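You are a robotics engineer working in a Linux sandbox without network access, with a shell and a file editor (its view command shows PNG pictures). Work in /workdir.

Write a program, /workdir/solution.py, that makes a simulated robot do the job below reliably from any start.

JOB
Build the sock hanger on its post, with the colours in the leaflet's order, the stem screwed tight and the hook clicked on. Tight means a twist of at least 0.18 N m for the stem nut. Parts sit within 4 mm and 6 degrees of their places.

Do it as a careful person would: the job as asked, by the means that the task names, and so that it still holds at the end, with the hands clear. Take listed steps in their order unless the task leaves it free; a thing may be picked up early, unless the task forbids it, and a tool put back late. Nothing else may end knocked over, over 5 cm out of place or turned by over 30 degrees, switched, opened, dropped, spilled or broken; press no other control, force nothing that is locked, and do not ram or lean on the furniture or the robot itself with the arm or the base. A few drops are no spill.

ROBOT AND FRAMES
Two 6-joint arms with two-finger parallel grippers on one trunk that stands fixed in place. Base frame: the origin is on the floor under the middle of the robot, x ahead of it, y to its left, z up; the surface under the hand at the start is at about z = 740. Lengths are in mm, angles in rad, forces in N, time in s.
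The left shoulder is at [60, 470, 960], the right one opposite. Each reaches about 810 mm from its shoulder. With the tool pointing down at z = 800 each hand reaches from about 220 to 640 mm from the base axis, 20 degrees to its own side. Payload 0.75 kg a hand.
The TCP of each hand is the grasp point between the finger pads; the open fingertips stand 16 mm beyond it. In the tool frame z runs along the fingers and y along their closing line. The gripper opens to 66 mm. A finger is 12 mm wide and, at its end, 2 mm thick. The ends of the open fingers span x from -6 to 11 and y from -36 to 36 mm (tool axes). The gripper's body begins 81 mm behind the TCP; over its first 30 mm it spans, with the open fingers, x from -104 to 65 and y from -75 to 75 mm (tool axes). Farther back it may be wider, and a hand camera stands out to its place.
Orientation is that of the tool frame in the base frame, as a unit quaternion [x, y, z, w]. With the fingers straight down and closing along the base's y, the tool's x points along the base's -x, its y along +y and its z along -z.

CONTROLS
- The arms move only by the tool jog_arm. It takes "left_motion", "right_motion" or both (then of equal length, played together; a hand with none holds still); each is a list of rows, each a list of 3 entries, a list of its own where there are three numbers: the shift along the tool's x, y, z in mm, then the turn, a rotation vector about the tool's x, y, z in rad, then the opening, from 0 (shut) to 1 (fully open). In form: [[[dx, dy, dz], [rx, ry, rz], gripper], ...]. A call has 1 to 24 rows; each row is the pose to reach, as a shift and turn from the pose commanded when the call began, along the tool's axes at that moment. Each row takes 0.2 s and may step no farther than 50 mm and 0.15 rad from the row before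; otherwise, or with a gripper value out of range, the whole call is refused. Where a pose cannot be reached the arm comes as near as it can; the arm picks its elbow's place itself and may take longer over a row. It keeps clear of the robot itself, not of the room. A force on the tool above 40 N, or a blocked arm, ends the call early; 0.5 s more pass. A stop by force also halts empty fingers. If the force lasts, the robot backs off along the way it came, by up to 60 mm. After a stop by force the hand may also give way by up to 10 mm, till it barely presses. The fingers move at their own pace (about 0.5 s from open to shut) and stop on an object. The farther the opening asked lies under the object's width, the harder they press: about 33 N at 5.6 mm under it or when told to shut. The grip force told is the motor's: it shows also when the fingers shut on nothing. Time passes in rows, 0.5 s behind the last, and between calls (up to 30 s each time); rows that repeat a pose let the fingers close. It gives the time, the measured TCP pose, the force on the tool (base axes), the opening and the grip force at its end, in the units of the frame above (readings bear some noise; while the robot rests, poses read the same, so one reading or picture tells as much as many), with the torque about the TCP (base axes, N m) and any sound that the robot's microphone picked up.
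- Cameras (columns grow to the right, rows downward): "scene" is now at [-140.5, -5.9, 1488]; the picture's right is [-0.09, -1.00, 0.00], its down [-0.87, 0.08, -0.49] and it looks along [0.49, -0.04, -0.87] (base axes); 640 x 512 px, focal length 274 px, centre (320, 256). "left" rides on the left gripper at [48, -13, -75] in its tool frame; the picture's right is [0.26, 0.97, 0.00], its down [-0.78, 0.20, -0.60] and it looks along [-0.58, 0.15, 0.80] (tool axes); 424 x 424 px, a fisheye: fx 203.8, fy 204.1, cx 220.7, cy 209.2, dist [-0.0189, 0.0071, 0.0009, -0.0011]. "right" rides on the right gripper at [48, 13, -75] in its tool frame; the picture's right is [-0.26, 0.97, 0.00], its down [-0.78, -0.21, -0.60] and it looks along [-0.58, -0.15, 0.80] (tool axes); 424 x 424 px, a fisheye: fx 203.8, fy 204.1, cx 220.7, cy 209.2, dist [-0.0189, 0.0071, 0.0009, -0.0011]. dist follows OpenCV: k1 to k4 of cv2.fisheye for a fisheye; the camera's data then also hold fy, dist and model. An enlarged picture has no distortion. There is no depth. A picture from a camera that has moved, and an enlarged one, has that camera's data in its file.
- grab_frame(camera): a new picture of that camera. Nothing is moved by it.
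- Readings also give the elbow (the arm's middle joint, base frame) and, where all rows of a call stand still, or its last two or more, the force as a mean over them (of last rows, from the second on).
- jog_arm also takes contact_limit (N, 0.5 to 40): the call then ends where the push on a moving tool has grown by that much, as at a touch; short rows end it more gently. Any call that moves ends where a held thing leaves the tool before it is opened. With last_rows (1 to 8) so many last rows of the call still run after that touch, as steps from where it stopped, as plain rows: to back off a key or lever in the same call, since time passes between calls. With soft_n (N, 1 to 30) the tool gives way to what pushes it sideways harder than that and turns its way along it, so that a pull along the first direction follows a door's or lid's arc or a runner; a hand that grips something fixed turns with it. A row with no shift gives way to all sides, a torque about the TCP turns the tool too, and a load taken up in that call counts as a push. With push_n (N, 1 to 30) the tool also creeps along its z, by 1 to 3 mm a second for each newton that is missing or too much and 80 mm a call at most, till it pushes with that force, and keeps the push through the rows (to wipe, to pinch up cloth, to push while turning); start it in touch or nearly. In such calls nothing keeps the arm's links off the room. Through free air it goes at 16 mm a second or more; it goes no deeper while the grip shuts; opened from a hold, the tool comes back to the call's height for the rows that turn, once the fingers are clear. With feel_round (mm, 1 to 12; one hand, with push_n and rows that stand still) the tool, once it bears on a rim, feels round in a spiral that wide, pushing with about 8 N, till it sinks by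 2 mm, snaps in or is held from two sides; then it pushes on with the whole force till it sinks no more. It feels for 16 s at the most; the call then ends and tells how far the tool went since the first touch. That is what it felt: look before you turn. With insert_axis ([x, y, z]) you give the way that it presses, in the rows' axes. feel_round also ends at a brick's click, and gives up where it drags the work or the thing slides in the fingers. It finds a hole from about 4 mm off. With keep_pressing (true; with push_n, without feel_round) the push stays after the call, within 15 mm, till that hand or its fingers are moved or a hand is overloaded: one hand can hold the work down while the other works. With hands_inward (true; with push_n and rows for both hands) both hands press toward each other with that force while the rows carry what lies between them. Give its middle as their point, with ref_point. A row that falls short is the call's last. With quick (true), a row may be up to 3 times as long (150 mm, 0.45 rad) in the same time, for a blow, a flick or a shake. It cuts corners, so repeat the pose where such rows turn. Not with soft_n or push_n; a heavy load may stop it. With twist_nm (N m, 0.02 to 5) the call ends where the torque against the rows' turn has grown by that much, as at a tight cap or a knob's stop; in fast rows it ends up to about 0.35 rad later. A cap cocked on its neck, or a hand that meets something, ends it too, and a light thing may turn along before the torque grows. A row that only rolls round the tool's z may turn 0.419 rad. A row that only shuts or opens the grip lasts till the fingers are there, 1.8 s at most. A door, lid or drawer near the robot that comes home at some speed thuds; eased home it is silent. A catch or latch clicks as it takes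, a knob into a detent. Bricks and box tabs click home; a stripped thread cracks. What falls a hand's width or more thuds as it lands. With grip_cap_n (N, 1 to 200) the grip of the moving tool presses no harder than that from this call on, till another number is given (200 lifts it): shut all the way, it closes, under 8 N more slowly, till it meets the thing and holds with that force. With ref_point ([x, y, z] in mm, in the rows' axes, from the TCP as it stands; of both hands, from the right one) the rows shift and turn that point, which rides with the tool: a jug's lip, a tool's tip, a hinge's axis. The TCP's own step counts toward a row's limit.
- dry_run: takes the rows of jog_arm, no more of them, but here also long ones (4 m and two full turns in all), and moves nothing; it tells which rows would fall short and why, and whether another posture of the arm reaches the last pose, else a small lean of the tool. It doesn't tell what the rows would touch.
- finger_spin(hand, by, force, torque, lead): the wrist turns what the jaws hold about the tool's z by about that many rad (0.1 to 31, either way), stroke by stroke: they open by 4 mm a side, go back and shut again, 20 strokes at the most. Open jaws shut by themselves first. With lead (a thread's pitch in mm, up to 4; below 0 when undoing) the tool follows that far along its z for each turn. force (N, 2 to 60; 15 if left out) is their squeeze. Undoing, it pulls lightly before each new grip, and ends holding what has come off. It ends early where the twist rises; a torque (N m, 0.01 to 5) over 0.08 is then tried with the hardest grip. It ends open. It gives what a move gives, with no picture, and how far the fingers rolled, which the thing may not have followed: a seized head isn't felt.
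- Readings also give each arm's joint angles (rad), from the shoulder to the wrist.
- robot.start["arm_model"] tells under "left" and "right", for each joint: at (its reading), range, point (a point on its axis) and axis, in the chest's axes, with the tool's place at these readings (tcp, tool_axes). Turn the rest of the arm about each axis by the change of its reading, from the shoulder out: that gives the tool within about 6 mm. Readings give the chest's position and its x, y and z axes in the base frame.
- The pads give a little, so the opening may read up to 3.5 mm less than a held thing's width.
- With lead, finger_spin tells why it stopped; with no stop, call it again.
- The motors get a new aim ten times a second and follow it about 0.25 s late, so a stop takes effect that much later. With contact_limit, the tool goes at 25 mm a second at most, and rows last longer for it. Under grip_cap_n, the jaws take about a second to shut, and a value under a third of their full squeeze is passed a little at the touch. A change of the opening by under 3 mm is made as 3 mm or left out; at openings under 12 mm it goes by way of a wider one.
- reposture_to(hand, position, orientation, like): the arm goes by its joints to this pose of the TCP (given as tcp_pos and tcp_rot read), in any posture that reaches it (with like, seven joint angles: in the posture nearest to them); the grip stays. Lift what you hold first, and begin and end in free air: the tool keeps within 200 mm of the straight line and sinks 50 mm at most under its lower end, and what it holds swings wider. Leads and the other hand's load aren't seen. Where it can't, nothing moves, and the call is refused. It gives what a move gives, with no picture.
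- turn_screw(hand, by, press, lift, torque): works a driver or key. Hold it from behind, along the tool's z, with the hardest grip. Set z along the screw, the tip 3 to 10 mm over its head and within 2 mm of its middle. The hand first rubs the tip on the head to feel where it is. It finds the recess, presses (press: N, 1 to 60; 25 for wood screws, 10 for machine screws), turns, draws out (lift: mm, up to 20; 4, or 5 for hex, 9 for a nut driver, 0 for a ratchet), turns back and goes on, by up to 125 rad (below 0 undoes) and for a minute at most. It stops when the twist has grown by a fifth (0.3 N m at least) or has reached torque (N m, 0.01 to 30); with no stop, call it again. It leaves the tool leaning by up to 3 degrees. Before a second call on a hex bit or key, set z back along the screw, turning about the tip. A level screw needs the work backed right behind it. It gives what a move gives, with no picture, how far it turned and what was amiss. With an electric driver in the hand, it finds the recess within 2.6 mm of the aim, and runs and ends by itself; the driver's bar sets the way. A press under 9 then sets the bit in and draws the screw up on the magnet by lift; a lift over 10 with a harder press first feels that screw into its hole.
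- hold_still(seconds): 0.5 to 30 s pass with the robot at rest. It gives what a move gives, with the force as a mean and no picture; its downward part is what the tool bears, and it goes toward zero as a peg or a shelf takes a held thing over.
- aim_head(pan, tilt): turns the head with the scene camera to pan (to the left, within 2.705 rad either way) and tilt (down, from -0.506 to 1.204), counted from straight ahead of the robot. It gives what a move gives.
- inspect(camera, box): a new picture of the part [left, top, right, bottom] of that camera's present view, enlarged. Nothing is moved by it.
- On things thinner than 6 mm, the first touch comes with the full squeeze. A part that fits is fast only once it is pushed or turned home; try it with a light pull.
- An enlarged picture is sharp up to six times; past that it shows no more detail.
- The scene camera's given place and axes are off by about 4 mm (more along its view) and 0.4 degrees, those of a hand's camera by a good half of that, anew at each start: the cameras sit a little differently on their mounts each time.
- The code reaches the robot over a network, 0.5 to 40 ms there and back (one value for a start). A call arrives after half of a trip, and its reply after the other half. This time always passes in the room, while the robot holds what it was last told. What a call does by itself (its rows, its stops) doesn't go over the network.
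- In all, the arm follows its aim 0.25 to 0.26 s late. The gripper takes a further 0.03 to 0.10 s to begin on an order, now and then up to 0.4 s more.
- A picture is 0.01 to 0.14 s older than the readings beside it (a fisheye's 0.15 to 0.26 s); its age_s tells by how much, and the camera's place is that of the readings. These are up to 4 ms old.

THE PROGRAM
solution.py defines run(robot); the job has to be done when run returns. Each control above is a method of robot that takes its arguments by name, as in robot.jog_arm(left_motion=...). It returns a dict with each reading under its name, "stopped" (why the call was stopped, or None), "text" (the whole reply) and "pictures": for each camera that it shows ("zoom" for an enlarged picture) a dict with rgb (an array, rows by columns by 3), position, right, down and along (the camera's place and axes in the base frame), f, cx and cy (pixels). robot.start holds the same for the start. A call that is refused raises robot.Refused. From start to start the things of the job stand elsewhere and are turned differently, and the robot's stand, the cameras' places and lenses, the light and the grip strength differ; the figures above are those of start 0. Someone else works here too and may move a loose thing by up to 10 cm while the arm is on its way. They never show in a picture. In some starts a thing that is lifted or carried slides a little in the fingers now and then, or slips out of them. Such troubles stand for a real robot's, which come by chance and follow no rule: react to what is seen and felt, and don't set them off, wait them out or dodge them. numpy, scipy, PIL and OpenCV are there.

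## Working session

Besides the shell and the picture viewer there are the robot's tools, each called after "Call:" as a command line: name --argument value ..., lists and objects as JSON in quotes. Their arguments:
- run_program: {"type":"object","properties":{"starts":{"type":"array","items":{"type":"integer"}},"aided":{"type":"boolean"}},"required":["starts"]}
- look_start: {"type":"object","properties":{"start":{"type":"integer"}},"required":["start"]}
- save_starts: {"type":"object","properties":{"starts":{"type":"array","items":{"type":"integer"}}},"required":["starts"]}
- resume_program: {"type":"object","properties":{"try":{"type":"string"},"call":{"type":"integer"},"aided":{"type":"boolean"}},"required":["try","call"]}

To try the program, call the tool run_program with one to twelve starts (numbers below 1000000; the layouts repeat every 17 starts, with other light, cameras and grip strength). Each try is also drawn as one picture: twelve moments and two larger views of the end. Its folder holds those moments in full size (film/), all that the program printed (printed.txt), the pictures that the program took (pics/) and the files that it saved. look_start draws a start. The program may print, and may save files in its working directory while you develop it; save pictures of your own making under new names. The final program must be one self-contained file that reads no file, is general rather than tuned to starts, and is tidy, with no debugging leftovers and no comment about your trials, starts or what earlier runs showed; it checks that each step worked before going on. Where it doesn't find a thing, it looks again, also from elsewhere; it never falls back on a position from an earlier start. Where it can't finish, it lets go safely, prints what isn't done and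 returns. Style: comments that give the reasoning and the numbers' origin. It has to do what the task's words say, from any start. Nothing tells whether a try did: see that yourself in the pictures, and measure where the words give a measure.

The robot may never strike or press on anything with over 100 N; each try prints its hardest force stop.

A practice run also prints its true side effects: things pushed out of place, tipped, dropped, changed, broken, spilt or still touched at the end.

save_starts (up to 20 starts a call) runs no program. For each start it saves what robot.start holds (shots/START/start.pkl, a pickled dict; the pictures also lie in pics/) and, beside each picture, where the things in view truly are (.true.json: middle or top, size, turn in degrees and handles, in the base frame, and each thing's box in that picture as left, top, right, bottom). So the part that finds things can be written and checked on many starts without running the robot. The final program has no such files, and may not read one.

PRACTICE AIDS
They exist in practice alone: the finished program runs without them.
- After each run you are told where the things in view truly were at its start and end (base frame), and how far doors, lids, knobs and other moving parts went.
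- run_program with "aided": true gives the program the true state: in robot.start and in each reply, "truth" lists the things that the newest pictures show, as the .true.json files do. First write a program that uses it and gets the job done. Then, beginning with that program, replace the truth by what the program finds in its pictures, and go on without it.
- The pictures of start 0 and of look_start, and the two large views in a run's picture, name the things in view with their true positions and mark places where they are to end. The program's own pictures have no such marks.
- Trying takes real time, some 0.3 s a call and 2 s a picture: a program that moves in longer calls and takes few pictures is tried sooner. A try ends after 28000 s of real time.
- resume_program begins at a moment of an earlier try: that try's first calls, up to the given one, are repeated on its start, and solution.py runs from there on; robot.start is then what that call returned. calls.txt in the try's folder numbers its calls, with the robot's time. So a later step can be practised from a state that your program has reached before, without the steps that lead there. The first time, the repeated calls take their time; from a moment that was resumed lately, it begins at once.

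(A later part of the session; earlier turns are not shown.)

```bash
cd /workdir && ls -la . src dev runs && wc -l src/*.py dev/*.py && cat src/a_geometry.py src/d_parts.py
```

```text
.:
total 76
drwxr-xr-x  8 agent agent  4096 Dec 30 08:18 .
drwxr-xr-x 22 root  root   4096 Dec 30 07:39 ..
drwxr-xr-x  2 agent agent  4096 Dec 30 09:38 dev
drwxr-xr-x  2 agent agent  4096 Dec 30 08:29 pics
drwxr-xr-x 12 agent agent  4096 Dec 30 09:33 runs
drwxr-xr-x 19 agent agent  4096 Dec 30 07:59 shots
-rw-r--r--  1 agent agent 34726 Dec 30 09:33 solution.py
drwxr-xr-x  2 agent agent  4096 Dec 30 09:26 src
drwxr-xr-x  3 agent agent  4096 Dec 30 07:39 start0
-rw-r--r--  1 agent agent   744 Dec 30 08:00 view_all.py

dev:
total 120
drwxr-xr-x 2 agent agent 4096 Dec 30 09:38 .
drwxr-xr-x 8 agent agent 4096 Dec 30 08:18 ..
-rw-r--r-- 1 agent agent  496 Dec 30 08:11 a1.py
-rw-r--r-- 1 agent agent 1218 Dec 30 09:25 a10.py
-rw-r--r-- 1 agent agent 1552 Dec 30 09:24 a11.py
-rw-r--r-- 1 agent agent  947 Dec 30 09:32 a12.py
-rw-r--r-- 1 agent agent  706 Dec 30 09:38 a13.py
-rw-r--r-- 1 agent agent 1699 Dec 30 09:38 a14.py
-rw-r--r-- 1 agent agent  948 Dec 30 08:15 a2.py
-rw-r--r-- 1 agent agent 1574 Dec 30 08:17 a3.py
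-rw-r--r-- 1 agent agent  853 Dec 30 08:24 a4.py
-rw-r--r-- 1 agent agent  960 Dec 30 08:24 a5.py
-rw-r--r-- 1 agent agent  292 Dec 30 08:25 a6.py
-rw-r--r-- 1 agent agent 1329 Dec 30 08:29 a7.py
-rw-r--r-- 1 agent agent  546 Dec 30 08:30 a8.py
-rw-r--r-- 1 agent agent  526 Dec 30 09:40 a9.py
-rw-r--r-- 1 agent agent 4174 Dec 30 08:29 base.py
-rw-r--r-- 1 agent agent  264 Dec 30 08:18 build.py
-rw-r--r-- 1 agent agent 2009 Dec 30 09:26 calib.py
-rw-r--r-- 1 agent agent 2371 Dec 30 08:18 e1.py
-rw-r--r-- 1 agent agent 2168 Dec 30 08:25 e2.py
-rw-r--r-- 1 agent agent 1018 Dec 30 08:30 e3.py
-rw-r--r-- 1 agent agent 1257 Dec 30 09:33 e4.py
-rw-r--r-- 1 agent agent 3350 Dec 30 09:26 e5.py
-rw-r--r-- 1 agent agent 3562 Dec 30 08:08 lib0.py
-rw-r--r-- 1 agent agent  601 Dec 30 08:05 mont.py
-rw-r--r-- 1 agent agent  326 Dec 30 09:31 see.py
-rw-r--r-- 1 agent agent  476 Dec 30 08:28 show.py
-rw-r--r-- 1 agent agent  452 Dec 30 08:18 spy.py

runs:
total 48
drwxr-xr-x 12 agent agent 4096 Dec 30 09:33 .
drwxr-xr-x  8 agent agent 4096 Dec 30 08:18 ..
drwxr-xr-x  4 agent agent 4096 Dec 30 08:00 002_start0
drwxr-xr-x  4 agent agent 4096 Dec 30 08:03 003_start0
drwxr-xr-x  4 agent agent 4096 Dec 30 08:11 004_start0
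drwxr-xr-x  4 agent agent 4096 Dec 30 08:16 005_start0
drwxr-xr-x  4 agent agent 4096 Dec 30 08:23 006_start0
drwxr-xr-x  4 agent agent 4096 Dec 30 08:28 007_start0
drwxr-xr-x  4 agent agent 4096 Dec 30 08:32 008_start0
drwxr-xr-x  4 agent agent 4096 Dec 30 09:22 009_start0
drwxr-xr-x  4 agent agent 4096 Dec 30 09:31 010_start0
drwxr-xr-x  4 agent agent 4096 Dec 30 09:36 011_start0

src:
total 48
drwxr-xr-x 2 agent agent  4096 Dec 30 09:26 .
drwxr-xr-x 8 agent agent  4096 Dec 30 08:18 ..
-rw-r--r-- 1 agent agent  2176 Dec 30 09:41 a_geometry.py
-rw-r--r-- 1 agent agent 18832 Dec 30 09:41 b_vision.py
-rw-r--r-- 1 agent agent 12144 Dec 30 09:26 c_arm.py
-rw-r--r-- 1 agent agent  3927 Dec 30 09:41 d_parts.py
  103 src/a_geometry.py
  357 src/b_vision.py
  263 src/c_arm.py
   82 src/d_parts.py
   11 dev/a1.py
   31 dev/a10.py
   31 dev/a11.py
   17 dev/a12.py
   14 dev/a13.py
   33 dev/a14.py
   22 dev/a2.py
   28 dev/a3.py
   20 dev/a4.py
   14 dev/a5.py
    5 dev/a6.py
   26 dev/a7.py
   11 dev/a8.py
   10 dev/a9.py
   70 dev/base.py
    4 dev/build.py
   35 dev/calib.py
   37 dev/e1.py
   40 dev/e2.py
   18 dev/e3.py
   22 dev/e4.py
   55 dev/e5.py
   68 dev/lib0.py
   12 dev/mont.py
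    7 dev/see.py
    7 dev/show.py
   13 dev/spy.py
 1466 total
import itertools

import cv2
import numpy as np
from scipy.optimize import least_squares
from scipy.spatial import ConvexHull
from scipy.spatial.transform import Rotation

DEG = np.pi / 180
EX, EY, EZ = np.eye(3)


class Trouble(Exception):
    """A step did not work."""


# ---------------------------------------------------------------------------
# Poses: 4 x 4 matrices (or stacks of them), mm and rad
# ---------------------------------------------------------------------------

def unit(v):
    v = np.asarray(v, float)
    return v / np.maximum(np.linalg.norm(v, axis=-1, keepdims=True), 1e-12)


def norm(v):
    return float(np.linalg.norm(v))


def wrap(angle):
    return (angle + np.pi) % (2 * np.pi) - np.pi


def heading(v):
    return np.arctan2(v[..., 1], v[..., 0])


def polar(r, angle, z=0.0):
    return np.array([r * np.cos(angle), r * np.sin(angle), z])


def shift(x=0.0, y=0.0, z=0.0):
    T = np.eye(4)
    T[:3, 3] = x, y, z
    return T


def rot(axis, angle):
    T = np.zeros(np.shape(angle) + (4, 4)) + np.eye(4)
    i, j = (axis + 1) % 3, (axis + 2) % 3
    T[..., i, i] = T[..., j, j] = np.cos(angle)
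    T[..., j, i] = np.sin(angle)
    T[..., i, j] = -T[..., j, i]
    return T


def rot_x(angle):
    return rot(0, angle)


def rot_y(angle):
    return rot(1, angle)


def rot_z(angle):
    return rot(2, angle)


def pose(R, p):
    T = np.eye(4)
    T[:3, :3], T[:3, 3] = R, p
    return T


def inv(T):
    return np.linalg.inv(T)


def apply(T, P):
    return np.asarray(P, float) @ T[:3, :3].T + T[:3, 3]


def rotvec(T):
    return Rotation.from_matrix(T[:3, :3]).as_rotvec()


def rotmat(v):
    return cv2.Rodrigues(np.array(v, float))[0]


def nudged(T, d, centre=None):
    """T shifted by d[:3] and turned by d[3:] about a centre (its own origin), in the outer axes."""
    R, centre = rotmat(d[3:]), T[:3, 3] if centre is None else centre
    return pose(R @ T[:3, :3], centre + R @ (T[:3, 3] - centre) + d[:3])


def gap(A, B):
    """The nudge that takes pose A to pose B."""
    return np.r_[B[:3, 3] - A[:3, 3], rotvec(B @ inv(A))]


def angle_between(a, b):
    return float(np.arccos(np.clip(unit(a) @ unit(b), -1, 1)))


# ---------------------------------------------------------------------------
# The parts; their sizes are fitted to enlarged pictures from several sides
# ---------------------------------------------------------------------------

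TABLE = 740.0
HUB_LEVEL = 823.0             # the hub's top face, which is the origin of its frame
SOCKET_RADIUS, SOCKET_HALF = 30.55, 6.27
BOSS_TOP, STUD_RADIUS, STUD_TOP = 14.4, 3.85, 48.0
# A peg arm's origin lies on its tenon's axis, level with the bar's underside; x runs along the bar.
BAR_END, BAR_TOP, BAR_HALF, TENON = 138.0, 14.0, 6.0, 22.0
# Disc, nut and hook have their origin at the mouth of their hole and z along it.
DISC_RADIUS, DISC_PLATE, DISC_BOSS, DISC_TOP = 40.0, 3.6, 14.0, 18.0
NUT_RADIUS, NUT_BODY, NUT_COLLAR, NUT_TOP = 14.2, (20.0, 46.0), 52.0, 66.0
CAP_RADIUS, CAP_TOP, WIRE_RADIUS = 9.0, 22.0, 3.7
COLOURS = ("blue", "green", "yellow", "pink")


def hub_shape():
    hub = Shape("white")
    hub.prism(polygon(8, 41 / np.cos(22.5 * DEG), 22.5 * DEG), -20, 0, edges="ts")
    hub.cylinder(15.9, 0, BOSS_TOP).cylinder(STUD_RADIUS, BOSS_TOP, STUD_TOP, edges="st")
    for k in range(8):
        square = polygon(4, SOCKET_HALF * 2 ** 0.5, 45 * DEG) + [SOCKET_RADIUS, 0]
        square = apply(rot_z(k * 45 * DEG), np.c_[square, np.zeros(4)])
        for a, b in zip(square, np.roll(square, 1, 0)):
            hub.line(a, b, unit(square.mean(0) - (a + b) / 2))
    return hub


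def post_shape():
    """The cup that holds the hub, and the foot plate under it, in the hub's frame."""
    post = Shape("wood").prism(polygon(8, 50 / np.cos(22.5 * DEG), 22.5 * DEG), -83, -20, edges="")
    return post.box((-56, 56), (-56, 56), (-83, -72), edges="")


def arm_shape(colour):
    arm = Shape(colour, 1.2)
    arm.rounded_box((-BAR_HALF, BAR_END), (-BAR_HALF, BAR_HALF), (0, BAR_TOP), 0.8)
    arm.rounded_box((-BAR_HALF, BAR_HALF), (-BAR_HALF, BAR_HALF), (-TENON, 1.5), 0.8, (2, 1))
    for x in (69, 123):                                   # the two clothes pegs
        arm.box((x - 7, x + 7), (-10, 10), (-58, -3), edges="")
    return arm


def disc_shape():
    disc = Shape("white").cylinder(DISC_RADIUS, 0, DISC_PLATE, edges="bt")
    return disc.cylinder(DISC_BOSS, DISC_PLATE, DISC_TOP, edges="ts").ring(4.4, DISC_TOP, hole=True)


def nut_shape():
    nut = Shape("teal", 1.0).cylinder(10.9, 0, NUT_BODY[0], edges="bs").ring(3.8, 0, hole=True)
    nut.cylinder(NUT_RADIUS, *NUT_BODY, edges="s").ring(13.7, NUT_BODY[0]).ring(13.7, NUT_BODY[1])
    return nut.cylinder(8.4, NUT_BODY[1], NUT_COLLAR, edges="ts").cylinder(3.9, NUT_COLLAR, NUT_TOP, edges="ts")


def hook_shape():
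    """The wire leaves the cap along z, bends off towards x and curls back over the axis."""
    hook = Shape("white", 1.0).cylinder(CAP_RADIUS, 0, CAP_TOP)
    a = np.linspace(60, 302, 10) * DEG
    wire = np.vstack([CAP_TOP * EZ, 35.7 * EZ, np.c_[20.4 * np.sin(a), 0 * a, 66.5 - 20.4 * np.cos(a)]])
    for a, b in zip(wire, wire[1:]):
        along = unit(b - a)
        hook.cylinder(WIRE_RADIUS, 0, norm(b - a), pose(np.c_[np.cross(EY, along), EY, along], a), "s")
    return hook


def gripper_shape(width):
    """Fingers, rail, wrist and both cameras in the tool frame, as the other hand's camera shows them."""
    gripper = Shape("white", halo=1.5)
    levels = ((16, (-1, 6), (0, 2)), (-55, (-30, 26), (6.8, 28)), (-75, (-30, 26), (6.8, 35)))
    for s in (1, -1):
        gripper.solid([(x, s * (width / 2 + y), z) for z, xs, ys in levels for x in xs for y in ys])
    gripper.box((-24, 24), (-77, 77), (-104, -77), edges="")
    gripper.box((-42, 30), (-40, 40), (-200, -77), edges="")
    gripper.box((-112, -42), (-24, 24), (-142, -90), edges="")
    return gripper.box((30, 64), (-25, 25), (-100, -78), edges="")


HUB, POST, DISC, NUT, HOOK = hub_shape(), post_shape(), disc_shape(), nut_shape(), hook_shape()
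ARMS = {colour: arm_shape(colour) for colour in COLOURS}
```

```bash
cd /workdir && cat src/b_vision.py
```

```text
# ---------------------------------------------------------------------------
# Shapes: convex solids (for hiding and clearance) with the edges that a camera sees
# ---------------------------------------------------------------------------

CREASE, OUTLINE, HOLE = 0, 1, 2


class Shape:
    def __init__(self, colour, spacing=1.5, halo=1.0):
        self.colour, self.spacing = colour, spacing
        self.halo = halo                      # margin by which it hides what lies behind it
        self.solids = []                      # planes (normal, offset): inside is n.x <= offset
        self.sharp = np.zeros((0, 9))         # point, tangent, way into a hole (zero if none)
        self.round = np.zeros((0, 7))         # axis point, axis, radius: outline depends on the view
        self.eased = np.zeros((0, 13))        # rounded edge: as round, with the two faces' normals
        self.corners = np.zeros((0, 3))

    def _along(self, a, b):
        n = max(2, int(norm(b - a) / self.spacing))
        return a + np.outer(np.linspace(0, 1, n + 2)[1:-1], b - a), np.tile(unit(b - a), (n, 1))

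    def line(self, a, b, into=(0, 0, 0)):
        P, T = self._along(np.asarray(a, float), np.asarray(b, float))
        self.sharp = np.vstack([self.sharp, np.c_[P, T, np.tile(into, (len(P), 1))]])
        return self

    def ring(self, r, z, frame=np.eye(4), hole=False):
        a = np.linspace(0, 2 * np.pi, max(12, int(2 * np.pi * r / self.spacing)), endpoint=False)
        out = np.c_[np.cos(a), np.sin(a), 0 * a]
        R = frame[:3, :3].T
        rows = np.c_[apply(frame, r * out + z * EZ), np.cross(EZ, out) @ R, -out @ R * hole]
        self.sharp = np.vstack([self.sharp, rows])
        return self

    def solid(self, points):
        points = np.asarray(points, float)
        planes = np.unique(ConvexHull(points).equations.round(5), axis=0)
        self.solids.append(planes * [1, 1, 1, -1])
        self.corners = np.vstack([self.corners, points])
        return self

    def prism(self, outline, z0, z1, frame=np.eye(4), edges="bts"):
        """A convex prism; edges names those to be seen: bottom, top, sides."""
        low, high = (apply(frame, np.c_[outline, np.full(len(outline), z)]) for z in (z0, z1))
        for i in range(len(low)):
            for key, a, b in (("b", low[i - 1], low[i]), ("t", high[i - 1], high[i]),
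                              ("s", low[i], high[i])):
                if key in edges:
                    self.line(a, b)
        return self.solid(np.vstack([low, high]))

    def box(self, x, y, z, frame=np.eye(4), edges="bts"):
        outline = [(x[0], y[0]), (x[1], y[0]), (x[1], y[1]), (x[0], y[1])]
        return self.prism(outline, z[0], z[1], frame, edges)

    def rounded_box(self, x, y, z, r, open_end=None):
        """A box with edges rounded by r; the face (axis, 0 or 1) named open_end has no edges."""
        ends = np.array([x, y, z], float) + [r, -r]
        points = []
        for index in itertools.product((0, 1), repeat=3):
            corner, normals = ends[(0, 1, 2), index], np.diag(2.0 * np.array(index) - 1)
            points += list(corner + r * normals)
            for k in range(3):
                faces = [(j, index[j]) for j in range(3) if j != k]
                if index[k] == 0 and open_end not in faces:
                    P, T = self._along(corner, corner + np.eye(3)[k] * (ends[k, 1] - ends[k, 0]))
                    rest = np.r_[r, normals[faces[0][0]], normals[faces[1][0]]]
                    self.eased = np.vstack([self.eased, np.c_[P, T, np.tile(rest, (len(P), 1))]])
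        return self.solid(points)

    def rod(self, a, b, r):
        P, T = self._along(np.asarray(a, float), np.asarray(b, float))
        self.round = np.vstack([self.round, np.c_[P, T, np.full(len(P), r)]])
        return self

    def cylinder(self, r, z0, z1, frame=np.eye(4), edges="bts"):
        self.prism(polygon(20, r), z0, z1, frame, "")
        for key, z in (("b", z0), ("t", z1)):
            if key in edges:
                self.ring(r, z, frame)
        if "s" in edges:
            self.rod(apply(frame, z0 * EZ), apply(frame, z1 * EZ), r)
        return self

    def blocks(self, eye, P, grow=0.0, beyond=False):
        """Which sight lines from eye to the points (or on past them) meet the shape."""
        hit = np.zeros(len(P), bool)
        for planes in self.solids:
            room = planes[:, 3] + grow - planes[:, :3] @ eye
            rate = (P - eye) @ planes[:, :3].T
            t = room / np.where(np.abs(rate) < 1e-9, 1e-9, rate)
            enter = np.where(rate <= -1e-9, t, 0).max(1)
            leave = np.where(rate > -1e-9, t, np.inf).min(1)
            hit |= enter < (leave if beyond else np.minimum(leave, 1))
        return hit

    def edges(self, eye):
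        """Edge points seen from eye: place, way across the edge (outward), and kind."""
        C, A, r = self.round[:, :3], self.round[:, 3:6], self.round[:, 6:]
        to_eye = eye - C - A * ((eye - C) * A).sum(1, keepdims=True)
        k = np.minimum(r / np.maximum(np.linalg.norm(to_eye, axis=1, keepdims=True), 1e-6), 0.9)
        near, side = C + r * k * unit(to_eye), r * np.sqrt(1 - k * k) * np.cross(A, unit(to_eye))
        # A glossy face seen at under 11 degrees mirrors the room: the colour ends where it begins.
        facing = (self.eased[:, 7:].reshape(-1, 2, 3) * unit(eye - self.eased[:, None, :3])).sum(2)
        E, facing = self.eased[facing.max(1) > 0.2], facing[facing.max(1) > 0.2][..., None]
        faces = E[:, 7:].reshape(-1, 2, 3)
        share = np.where(facing.prod(1, keepdims=True) < 0, np.abs(facing[:, ::-1]), 1)
        P = np.vstack([self.sharp[:, :3], near + side, near - side,
                       E[:, :3] + E[:, 6:7] * unit((faces * share).sum(1))])
        tangent = np.vstack([self.sharp[:, 3:6], A, A, E[:, 3:6]])
        into, mirror = np.zeros((2, len(P), 3))
        into[:len(self.sharp)] = self.sharp[:, 6:]
        mirror[len(P) - len(E):] = (faces * ((facing > 0) & (facing <= 0.2))).sum(1)
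        across = np.cross(tangent, unit(P - eye))
        seen = ~self.blocks(eye, P, -0.15) & (np.linalg.norm(across, axis=1) > 0.1)
        P, across, into, mirror = P[seen], unit(across[seen]), into[seen], mirror[seen]
        ahead, behind = (self.blocks(eye, P + s * across, beyond=True) for s in (0.7, -0.7))
        kind = np.where(into.any(1), HOLE, np.where((ahead != behind) | mirror.any(1), OUTLINE, CREASE))
        turn = np.where((into - mirror).any(1), (across * (into - mirror)).sum(1) > 0, ahead)
        return P, np.where(turn[:, None], -across, across), kind


def polygon(n, r, start=0.0):
    a = start + np.arange(n) * 2 * np.pi / n
    return r * np.c_[np.cos(a), np.sin(a)]


# ---------------------------------------------------------------------------
# Pictures
# ---------------------------------------------------------------------------

# Chroma (ln R/G, ln B/G) is left alone by shading, while sheen and overexposure pale it. So
# each colour is a line from pale to deep, sampled from pictures in many lights.
CHROMA = {"blue": [(-0.03, 0.17), (-0.52, 0.42), (-1.0, 0.65)],
          "teal": [(-0.28, -0.06), (-1.6, 0.0)],
          "green": [(-0.15, -0.3), (-0.55, -0.58), (-0.9, -0.9)],
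          "yellow": [(0.02, -0.52), (0.1, -0.85), (0.24, -1.2), (0.2, -2.0)],
          "pink": [(0.22, 0.06), (0.5, 0.22), (0.85, 0.15)],
          "white": [(-0.02, 0.02), (0.09, -0.14)],
          "wood": [(0.06, -0.28), (0.25, -0.38), (0.48, -0.66)],
          "brick": [(0.36, -0.24), (0.7, -0.35)]}
CHROMA_STEP, CHROMA_ZERO = 0.02, 100


def chroma_tables():
    """For each colour, its share of every chroma: the nearer its line, the larger."""
    grid = (np.stack(np.meshgrid(*[np.arange(160)] * 2), -1) - CHROMA_ZERO) * CHROMA_STEP
    pull = {}
    for name, line in CHROMA.items():
        line, far = np.array(line), []
        for a, b in zip(line, line[1:]):
            t = np.clip((grid - a) @ (b - a) / ((b - a) @ (b - a)), 0, 1)
            far.append(((grid - a - t[..., None] * (b - a)) ** 2).sum(2))
        pull[name] = 1 / (np.min(far, 0) + 0.04 ** 2) ** 2
    return {name: (p / sum(pull.values())).astype(np.float32) for name, p in pull.items()}


CHROMA_TABLES = chroma_tables()


class View:
    """A distortion-free picture; camera is its pose (right, down, along) in the frame in use."""

    def __init__(self, picture):
        self.rgb = np.asarray(picture["rgb"], np.float32)
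        self.f = float(picture["f"])
        self.centre = np.array([picture["cx"], picture["cy"]], float) - 0.5
        axes = np.array([picture[k] for k in ("right", "down", "along")], float).T
        self.camera = pose(Rotation.from_matrix(axes).as_matrix(), picture["position"])
        self.size = np.array(self.rgb.shape[1::-1])
        self.smooth = cv2.GaussianBlur(self.rgb, (0, 0), 0.9)
        self._likeness = {}

    def project(self, P):
        Q = apply(inv(self.camera), P)
        return self.f * Q[..., :2] / np.maximum(Q[..., 2:], 1e-3) + self.centre

    def on_level(self, uv, z):
        """Where the pixels' sight lines meet the level z."""
        flat = (np.asarray(uv, float) - self.centre) / self.f
        way = np.concatenate([flat, np.ones_like(flat[..., :1])], -1) @ self.camera[:3, :3].T
        return self.camera[:3, 3] + way * (z - self.camera[2, 3]) / way[..., 2:]

    def inside(self, uv, margin=3):
        return ((uv >= margin) & (uv < self.size - 1 - margin)).all(-1)

    def likeness(self, colour):
        """Per pixel, 0 to 1: how much it looks like that colour."""
        if colour not in self._likeness:
            L = np.log(self.smooth + 6)
            like = sample(CHROMA_TABLES[colour], (L[..., ::2] - L[..., 1:2]) / CHROMA_STEP + CHROMA_ZERO)
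            if colour == "white":                         # the black robot has no chroma either
                like /= 1 + (75 / (self.smooth.max(2) + 1)) ** 8
            self._likeness[colour] = like.astype(np.float32)
        return self._likeness[colour]


def sample(image, uv):
    uv = uv.astype(np.float32)
    return cv2.remap(image, uv[..., 0], uv[..., 1], cv2.INTER_LINEAR, borderMode=cv2.BORDER_REPLICATE)


# ---------------------------------------------------------------------------
# Fitting a shape's edges to pictures
# ---------------------------------------------------------------------------

class Trace:
    """The shape's visible edge points in one view, and the picture's edges across each of them."""

    def __init__(self, shape, T, view, hiders):
        eye = view.camera[:3, 3]
        P, across, kind = shape.edges(apply(inv(T), eye))
        W = apply(T, P)
        keep = view.inside(view.project(W)) & (apply(inv(view.camera), W)[:, 2] > 15)
        for other, at in hiders:
            keep &= ~other.blocks(apply(inv(at), eye), apply(inv(at), W), other.halo)
        self.view, self.colour = view, shape.colour
        self.P, self.kind, W, across = P[keep], kind[keep], W[keep], across[keep] @ T[:3, :3].T
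        self.uv = view.project(W)
        along = unit(view.project(W + 0.1 * unit(np.cross(across, W - eye))) - self.uv)
        self.normal = along[:, ::-1] * [1, -1]
        self.normal *= np.sign(((view.project(W + 0.1 * across) - self.uv) * self.normal).sum(1))[:, None]
        self.along = along

    def search(self, reach):
        """Find the colour steps within reach pixels, each with a weight for how well it suits."""
        s = np.arange(-reach - 4, reach + 5)
        line = self.uv[:, None] + s[:, None] * self.normal[:, None]
        rgb = sum(sample(self.view.smooth, line + k * self.along[:, None]) for k in (-2, 0, 2)) / 3
        step = (rgb[:, 2:] - rgb[:, :-2]) / 2
        strength = np.linalg.norm(step, axis=2)
        before, at, after = strength[:, 2:-4], strength[:, 3:-3], strength[:, 4:-2]
        peak = (at >= before) & (at > after)
        self.offset = s[4:-4] + 0.5 * (before - after) / np.minimum(before - 2 * at + after, -1e-6) * peak
        contrast = at / (np.linalg.norm(rgb[:, 4:-4], axis=2) + 30)
        like = sample(self.view.likeness(self.colour), line)
        inner, outer = like[:, 1:-7], like[:, 7:-1]
        kind = self.kind[:, None]
        suits = np.where(kind == OUTLINE, inner * (1 - 0.8 * outer),
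                         np.where(kind == HOLE, outer * (step[:, 3:-3].sum(2) > 0), 0.6 * inner * outer))
        full = np.where(kind == CREASE, 0.012, 0.025)     # contrast per pixel of a clear edge
        self.weight = peak * suits * contrast ** 2 / (contrast ** 2 + full ** 2)

    def residuals(self, T, sigma, centre):
        """Per point: how far its edge lies off, how sure that is, and the effect of a nudge of T."""
        camera = self.view.camera
        W = apply(T, self.P)
        Q = apply(inv(camera), W)
        moved = ((self.view.project(W) - self.uv) * self.normal).sum(1)
        off = self.offset - moved[:, None]
        w = self.weight * np.exp(-0.5 * (off / sigma) ** 2)
        total = w.sum(1)
        slope = np.c_[self.normal, -(self.normal * Q[:, :2]).sum(1) / Q[:, 2]] * self.view.f / Q[:, 2:]
        slope = slope @ camera[:3, :3].T
        return ((w * off).sum(1) / (total + 1e-9), total / (total + 0.2),
                np.c_[slope, np.cross(W - centre, slope)])

    def best_shifts(self, reach, count):
        """The picture shifts, up to reach pixels, that lay the most edge points on fitting edges."""
        k = 3                                             # a third of the size is fine enough here
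        small = lambda image: cv2.resize(image, None, fx=1 / k, fy=1 / k, interpolation=cv2.INTER_AREA)
        like = small(self.view.likeness(self.colour))
        light = np.log(small(self.view.smooth).mean(2) + 10)
        n = int(reach / k) + 1
        slopes = [[np.pad(g, n + 1) for g in np.gradient(cv2.GaussianBlur(image, (0, 0), 1.0))[::-1]]
                  for image in (like, light)]
        like = np.pad(cv2.dilate(like, np.ones((3, 3))), n + 1)
        score = np.zeros((2 * n + 1, 2 * n + 1))
        for (u, v), (nu, nv), kind in zip(((self.uv - 1) / k).round().astype(int) + 1, self.normal, self.kind):
            part = np.s_[v:v + 2 * n + 1, u:u + 2 * n + 1]
            gu, gv = slopes[int(kind != OUTLINE)]
            rise = gu[part] * nu + gv[part] * nv
            if kind == OUTLINE:
                score += np.clip(-rise / 0.15, -0.3, 1)
            elif kind == HOLE:
                score += np.clip(rise / 0.10, -0.3, 1) * like[part]
            else:
                score += 0.2 * np.clip(np.abs(rise) / 0.03, 0, 1) * like[part]
        v, u = np.nonzero(score == cv2.dilate(score, np.ones((5, 5))))
        order = np.argsort(-score[v, u])[:count]
        return [k * np.array([u[i] - n, v[i] - n], float) for i in order]


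def spread(mm, deg, T=np.eye(4), centre=None):
    """The covariance of a nudge about a centre, from standard deviations along and about T's axes."""
    B = np.kron(np.eye(2), T[:3, :3])
    if centre is not None:
        B[:3, 3:] = np.cross(B[3:, 3:].T, centre - T[:3, 3]).T
    return B @ np.diag(np.r_[np.broadcast_to(mm, 3), np.broadcast_to(deg, 3) * DEG] ** 2.0) @ B.T


def adjust(bodies, hiders, views, covs, centre, start=None, sigmas=(8, 4, 2, 1.2)):
    """Find the nudges about a centre that lay the bodies' edges on the pictures' edges.

    There is one unknown nudge for each covariance in covs. Bodies and hiders are (shape, pose,
    mix) and views (view, mix), where mix tells which of the nudges move that thing. The window
    in which edges count narrows from round to round. Returns the nudges, their information
    matrix and, by body and view, the share of the edge points that fit and their number.
    """
    n = len(covs)
    prior = np.zeros((6 * n, 6 * n))
    for k, cov in enumerate(covs):
        prior[6 * k:6 * k + 6, 6 * k:6 * k + 6] = np.linalg.inv(cov)
    x = np.zeros((n, 6)) if start is None else np.array(start, float)
    for sigma in sigmas:
        traces = []
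        for v, (view, riding) in enumerate(views):
            things = [(shape, nudged(T, np.subtract(mix, riding) @ x, centre)) for shape, T, mix in bodies + hiders]
            for b, (shape, T, mix) in enumerate(bodies):
                trace = Trace(*things[b], view, things[:b] + things[b + 1:])
                if len(trace.P) > 5:
                    trace.search(int(3 * sigma) + 2)
                    traces.append((b, v, trace, T, np.subtract(mix, riding)))
        shares, counts = np.zeros((2, len(bodies), len(views)))
        for _ in range(5):
            H, g = prior.copy(), -prior @ x.ravel()
            for b, v, trace, T, mix in traces:
                off, sure, J = trace.residuals(nudged(T, mix @ x, centre), sigma, centre)
                J = np.kron(mix[None], J)
                # Errors along an edge go together: a view counts as some 40 independent points.
                w = sure * min(1.0, 40 / len(off)) / (0.5 * sigma) ** 2
                H += J.T @ (J * w[:, None])
                g += J.T @ (w * off)
                counts[b, v] = (trace.kind != CREASE).sum()
                shares[b, v] = sure[trace.kind != CREASE].sum() / (counts[b, v] + 5)
            x = x + np.linalg.solve(H, g).reshape(n, 6)
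    return x, H, shares, counts


class Fit:
    """A fitted pose, the share of its edge points that lie on picture edges, and their number."""

    def __init__(self, T, score, points):
        self.T, self.score, self.points = T, score, points


def refine(shape, guess, cov, views, hiders=(), start=np.zeros(6), sigmas=(8, 4, 2, 1.2)):
    """Fit one shape to pictures whose cameras are taken as known; cov is how unsure the guess is."""
    x, _, shares, counts = adjust([(shape, guess, [1])], [(s, T, [0]) for s, T in hiders],
                                  [(view, [0]) for view in views], [cov], guess[:3, 3], [start], sigmas)
    return Fit(nudged(guess, x[0]), float((shares * counts).sum() / max(counts.sum(), 1)), int(counts.sum()))


def locate(shape, guess, cov, views, hiders=(), reach=0.0, tries=3):
    """Like refine, but first looks up to reach mm round the guess in the first view."""
    view, starts = views[0], [np.zeros(6)]
    trace = Trace(shape, guess, view, hiders)
    if reach and len(trace.P) > 5:
        per_px = apply(inv(view.camera) @ guess, trace.P.mean(0))[2] / view.f
        # Each shift in the picture is made by the likeliest nudge that gives it.
        across = np.c_[view.camera[:3, :2].T, np.zeros((2, 3))]
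        gain = cov @ across.T @ np.linalg.inv(across @ cov @ across.T)
        starts = [gain @ s * per_px for s in trace.best_shifts(reach / per_px, tries)]
    return max((refine(shape, guess, cov, views, hiders, start) for start in starts),
               key=lambda fit: fit.score * min(1.0, fit.points / max(1, 0.5 * len(trace.P))) ** 0.5)
```

```bash
cd /workdir && cat src/c_arm.py
```

```text
# ---------------------------------------------------------------------------
# Arm kinematics; the lengths follow from the joint points in robot.start["arm_model"]
# ---------------------------------------------------------------------------

UPPER_ARM, FOREARM, WRIST_TO_TCP, UPPER_BEND = 305.94, 300.0, 199.7, 0.1974
# The joints' ranges less a margin. The wrist stays bent, since its neighbours spin round
# when it passes through straight, and so does the elbow (0.197 is straight).
JOINT_LOW = np.array([-2.9, -1.7, 0.34, -2.9, 0.22, -2.95])
JOINT_HIGH = np.array([2.9, 1.15, 3.0, 2.9, 2.12, 2.95])


def shoulder(side):
    """side is +1 for the right arm and -1 for the left, whose rolling joints count the other way."""
    return np.array([60.0, -470.0 * side, 960.0])


def joint_frames(side, q):
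    waist = shift(*shoulder(side)) @ rot_z(side * q[0])
    elbow = waist @ rot_y(q[1] + UPPER_BEND) @ shift(z=UPPER_ARM) @ rot_y(q[2] - UPPER_BEND)
    wrist = elbow @ rot_z(side * q[3]) @ shift(z=FOREARM) @ rot_y(q[4])
    return waist, elbow, wrist, wrist @ rot_z(side * q[5]) @ shift(z=WRIST_TO_TCP)


def forward(side, q):
    return joint_frames(side, q)[3]


def jacobian(side, q):
    waist, elbow, wrist, tool = joint_frames(side, q)
    joints = ((waist, 2, side), (waist, 1, 1), (elbow, 1, 1), (elbow, 2, side), (wrist, 1, 1), (wrist, 2, side))
    axes = np.array([F[:3, k] * sign for F, k, sign in joints])
    levers = np.array([tool[:3, 3] - F[:3, 3] for F, _, _ in joints])
    return np.c_[np.cross(axes, levers), axes].T


def inverse(side, T):
    """The elbow-up joint angles for T; beyond reach, those of the stretched arm."""
    w = T[:3, 3] - WRIST_TO_TCP * T[:3, 2] - shoulder(side)
    d = norm(w)
    down = np.arctan2(np.hypot(w[0], w[1]), w[2])
    upper = down - np.arccos(np.clip((UPPER_ARM ** 2 + d * d - FOREARM ** 2) / (2 * UPPER_ARM * d), -1, 1))
    fore = down + np.arccos(np.clip((FOREARM ** 2 + d * d - UPPER_ARM ** 2) / (2 * FOREARM * d), -1, 1))
    M = (rot_z(heading(w)) @ rot_y(fore)).T @ T
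    return np.array([side * heading(w), upper - UPPER_BEND, fore - upper + UPPER_BEND,
                     side * np.arctan2(M[1, 2], M[0, 2]), np.arccos(np.clip(M[2, 2], -1, 1)),
                     side * np.arctan2(M[2, 1], -M[2, 0])])


def joint_room(q):
    return float(np.minimum(q - JOINT_LOW, JOINT_HIGH - q).min())


def tool_at(p, towards, lean):
    """Fingers down at p, leaning by lean towards a heading; the camera is on the side they lean from."""
    return shift(*p) @ rot_z(towards) @ rot_y(np.pi - lean)


# ---------------------------------------------------------------------------
# One hand: true poses in, rows out
# ---------------------------------------------------------------------------

FULL_OPENING = 66.0
# What makes the true pose differ from the one read: six joint zeros, the sag of the three
# pitching joints, and the camera's seat (shift and turn). Their likely sizes:
ERROR_SIZES = np.r_[np.array([1.2, 1.2, 1.2, 2.5, 2.5, 2.5, 0.4, 0.4, 0.4]) * DEG, [2.0] * 3, [0.25 * DEG] * 3]
# How far a joint's command has to lead it (rad) to keep it sliding against its friction,
# backward and forward, as measured in free air. Each hand refines its own copy as it goes.
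SLIDING_LEAD = np.array([[-0.003, -0.033, -0.014, -0.002, -0.004, -0.002],
                         [0.003, -0.003, 0.002, 0.002, 0.001, 0.002]])


class Trouble(Exception):
    """A step did not work."""


class Hand:
    def __init__(self, link, name):
        self.link, self.name, self.side = link, name, 1 if name == "right" else -1
        self.errors = np.zeros(len(ERROR_SIZES))
        self.lead = SLIDING_LEAD.copy()
        self.command = self.reading
        self.opening = self.width
        self.lens = link.reply["pictures"][name]
        self.mount = inv(self.reading) @ View(self.lens).camera

    def told(self, key):
        return self.link.reply[f"{self.name}_{key}"]

    @property
    def width(self):
        return float(self.told("grip_width"))

    @property
    def reading(self):
        return pose(Rotation.from_quat(self.told("tcp_rot")).as_matrix(), self.told("tcp_pos"))

    @property
    def joints(self):
        """The joint readings, sharpened by the TCP reading, which has the finer digits."""
        q = np.delete(np.array(self.told("joint angles"), float), 2)
        J = jacobian(self.side, q)[:3] / 0.1
        miss = (self.reading[:3, 3] - forward(self.side, q)[:3, 3]) / 0.1
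        return q + np.linalg.solve(J.T @ J + np.eye(6) / 0.0006 ** 2, J.T @ miss)

    def offsets(self, q, errors=None):
        errors = self.errors if errors is None else errors
        pitch = np.sin([q[1] + UPPER_BEND, q[1] + q[2], q[1] + q[2] + q[4]]) * errors[6:9]
        return errors[:6] + [0, pitch[0], pitch[1], 0, pitch[2], 0]

    def pose_at(self, q, errors=None):
        return forward(self.side, q + self.offsets(q, errors))

    def joints_for(self, T):
        q = inverse(self.side, T)
        return q - self.offsets(q - self.offsets(q))

    def room(self, T):
        """By how much (rad) the joints stay inside their limits at T; below 0 it is out of reach."""
        q = inverse(self.side, T)
        return min(joint_room(q - self.offsets(q)), q[2] - JOINT_LOW[2])

    @property
    def at(self):
        return self.pose_at(self.joints)

    def true_camera(self, q, given, errors=None):
        errors = self.errors if errors is None else errors
        return self.pose_at(q, errors) @ inv(forward(self.side, q)) @ given @ nudged(np.eye(4), errors[9:])

    @property
    def eye(self):
        """The camera's true pose in the tool frame."""
        return self.mount @ nudged(np.eye(4), self.errors[9:])

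    # -- pictures -----------------------------------------------------------

    def pixels(self, P):
        """Fisheye pixels of points given in the tool frame."""
        Q = apply(inv(self.eye), P)
        angle = np.arctan2(np.hypot(Q[:, 0], Q[:, 1]), Q[:, 2])
        angle = angle * (1 + self.lens["dist"][0] * angle ** 2 + self.lens["dist"][1] * angle ** 4)
        return unit(Q[:, :2]) * (self.lens["f"] * angle)[:, None] + [self.lens["cx"], self.lens["cy"]]

    def look(self, points, margin=12):
        """An enlarged picture round the points. Its camera is the true one; .tool is the hand's pose."""
        uv = self.pixels(apply(inv(self.at), np.atleast_2d(points)))
        view = self.link.enlarge(self.name, uv, margin, self.lens["rgb"].shape, 75)
        view.given, view.joints = view.camera, self.joints
        view.camera = self.true_camera(view.joints, view.given)
        view.tool = view.camera @ inv(self.eye)
        return view

    # -- motion -------------------------------------------------------------

    def send(self, poses, **options):
        """Command these poses (as the motors count), a row each. Returns why it stopped, or None."""
        for start in range(0, len(poses), 24):
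            chunk = poses[start:start + 24]
            steps = [inv(self.command) @ T for T in chunk]
            rows = [[S[:3, 3].tolist(), rotvec(S).tolist(), float(np.clip(self.opening / FULL_OPENING, 0, 1))]
                    for S in steps]
            stopped = self.link.call("jog_arm", **{self.name + "_motion": rows}, **options)["stopped"]
            self.command = self.reading if stopped else chunk[-1]
            if stopped:
                return stopped
        return None

    def sync(self):
        """Rows count from the commanded pose, which no reading tells: set it anew where the hand is."""
        self.command = forward(self.side, self.joints + self.lead.mean(0))
        self.link.call("reposture_to", hand=self.name, position=self.command[:3, 3].tolist(),
                       orientation=Rotation.from_matrix(self.command[:3, :3]).as_quat().tolist(),
                       like=list(self.told("joint angles")))

    def play(self, aims, **options):
        """Command these joint angles, with more rows put in where a step is too long for one."""
        poses, last = [], self.command
        for q in aims:
            T = forward(self.side, np.maximum(q, [-9, -9, UPPER_BEND + 0.07, -9, -9, -9]))
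            d = gap(last, T)
            n = int(max(norm(d[:3]) / 48, norm(d[3:]) / 0.145)) + 1
            poses += [nudged(last, d * (i + 1) / n) for i in range(n)]
            last = T
        return self.send(poses, **options)

    def follow(self, path, rest=True, **options):
        """Lead the joints through a path of joint angles, each by what its friction takes."""
        path = np.vstack([self.joints, path])
        step = np.diff(path, axis=0)
        middle = self.lead.mean(0)
        way = np.clip(step / 0.0004, -1, 1)
        aims = list(path[1:] + middle + way * (self.lead[1] - middle))
        # Joints left under load creep on, so the command ends in the middle of their friction.
        stopped = self.play(aims + [aims[-1], path[-1] + middle] * rest, **options)
        if rest and not stopped and not options:
            miss = path[-1] - self.joints
            for j in np.nonzero(np.abs(way[-1]) == 1)[0]:
                end = int(way[-1, j] > 0)
                self.lead[end, j] += 0.6 * np.clip(miss[j], -0.004, 0.004)
            self.lead = np.clip(self.lead, SLIDING_LEAD - LEAD_PLAY, SLIDING_LEAD + LEAD_PLAY)
        return stopped

    def line(self, target, pace=20.0, start=None):
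        """Joint angles along the straight way to target, pace mm a row at most, eased at both ends."""
        start = self.at if start is None else start
        d = gap(start, target)
        return [self.joints_for(nudged(start, d * s))
                for s in eased(max(norm(d[:3]) / pace, norm(d[3:]) / (0.004 * pace + 0.02)))]

    def swing(self, target, pace=35.0, start=None):
        """The same with every joint turning evenly: it can leave neither reach nor limits."""
        a, b = self.joints if start is None else self.joints_for(start), self.joints_for(target)
        marks = [forward(self.side, a + (b - a) * s) for s in np.linspace(0, 1, 7)]
        steps = np.array([gap(A, B) for A, B in zip(marks, marks[1:])])
        rows = 6 * max(np.linalg.norm(steps[:, :3], axis=1).max() / pace,
                       np.linalg.norm(steps[:, 3:], axis=1).max() / (0.0038 * pace))
        return [a + (b - a) * s for s in eased(rows)]

    def settle(self, target, tolerance=0.3, tries=5):
        """Small moves until the TCP reads within tolerance of target."""
        for _ in range(tries):
            d = gap(self.at, target)
            if norm(d[:3]) < tolerance and norm(d[3:]) < (0.2 + 0.5 * tolerance) * DEG:
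                return True
            if self.follow(self.line(target, 8)):
                return False
        return False

    def grip(self, opening, rows=1, **options):
        self.opening = opening
        return self.send([self.command] * rows, **options)


LEAD_PLAY = np.array([0.005, 0.02, 0.015, 0.005, 0.012, 0.008])


def eased(rows):
    """Shares 0..1 of a move that takes so many rows at full pace; a long one starts and ends slower."""
    n = max(1, int(np.ceil(rows)))
    steps = np.r_[0.5, np.ones(n - 1), 0.5] if n > 2 else np.ones(n)
    return np.cumsum(steps) / steps.sum()


class Link:
    """The robot's calls, and the newest reply that had readings."""

    def __init__(self, robot):
        self.robot, self.reply = robot, robot.start

    def call(self, name, **arguments):
        self.reply = getattr(self.robot, name)(**arguments)
        return self.reply

    def enlarge(self, camera, uv, margin, shape, least):
        """An enlarged picture that holds these pixels of the camera, at least least pixels high."""
        size = np.array(shape[1::-1], float)
        low, high = np.clip(uv.min(0) - margin, 0, size), np.clip(uv.max(0) + margin, 0, size)
        half = size / 2 * min(1.0, max(((high - low) / size).max(), least / size[1]))
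        middle = np.clip((low + high) / 2, half, size - half)
        box = np.r_[middle - half, middle + half].round().astype(int).tolist()
        return View(self.robot.inspect(camera=camera, box=box)["pictures"]["zoom"])
```

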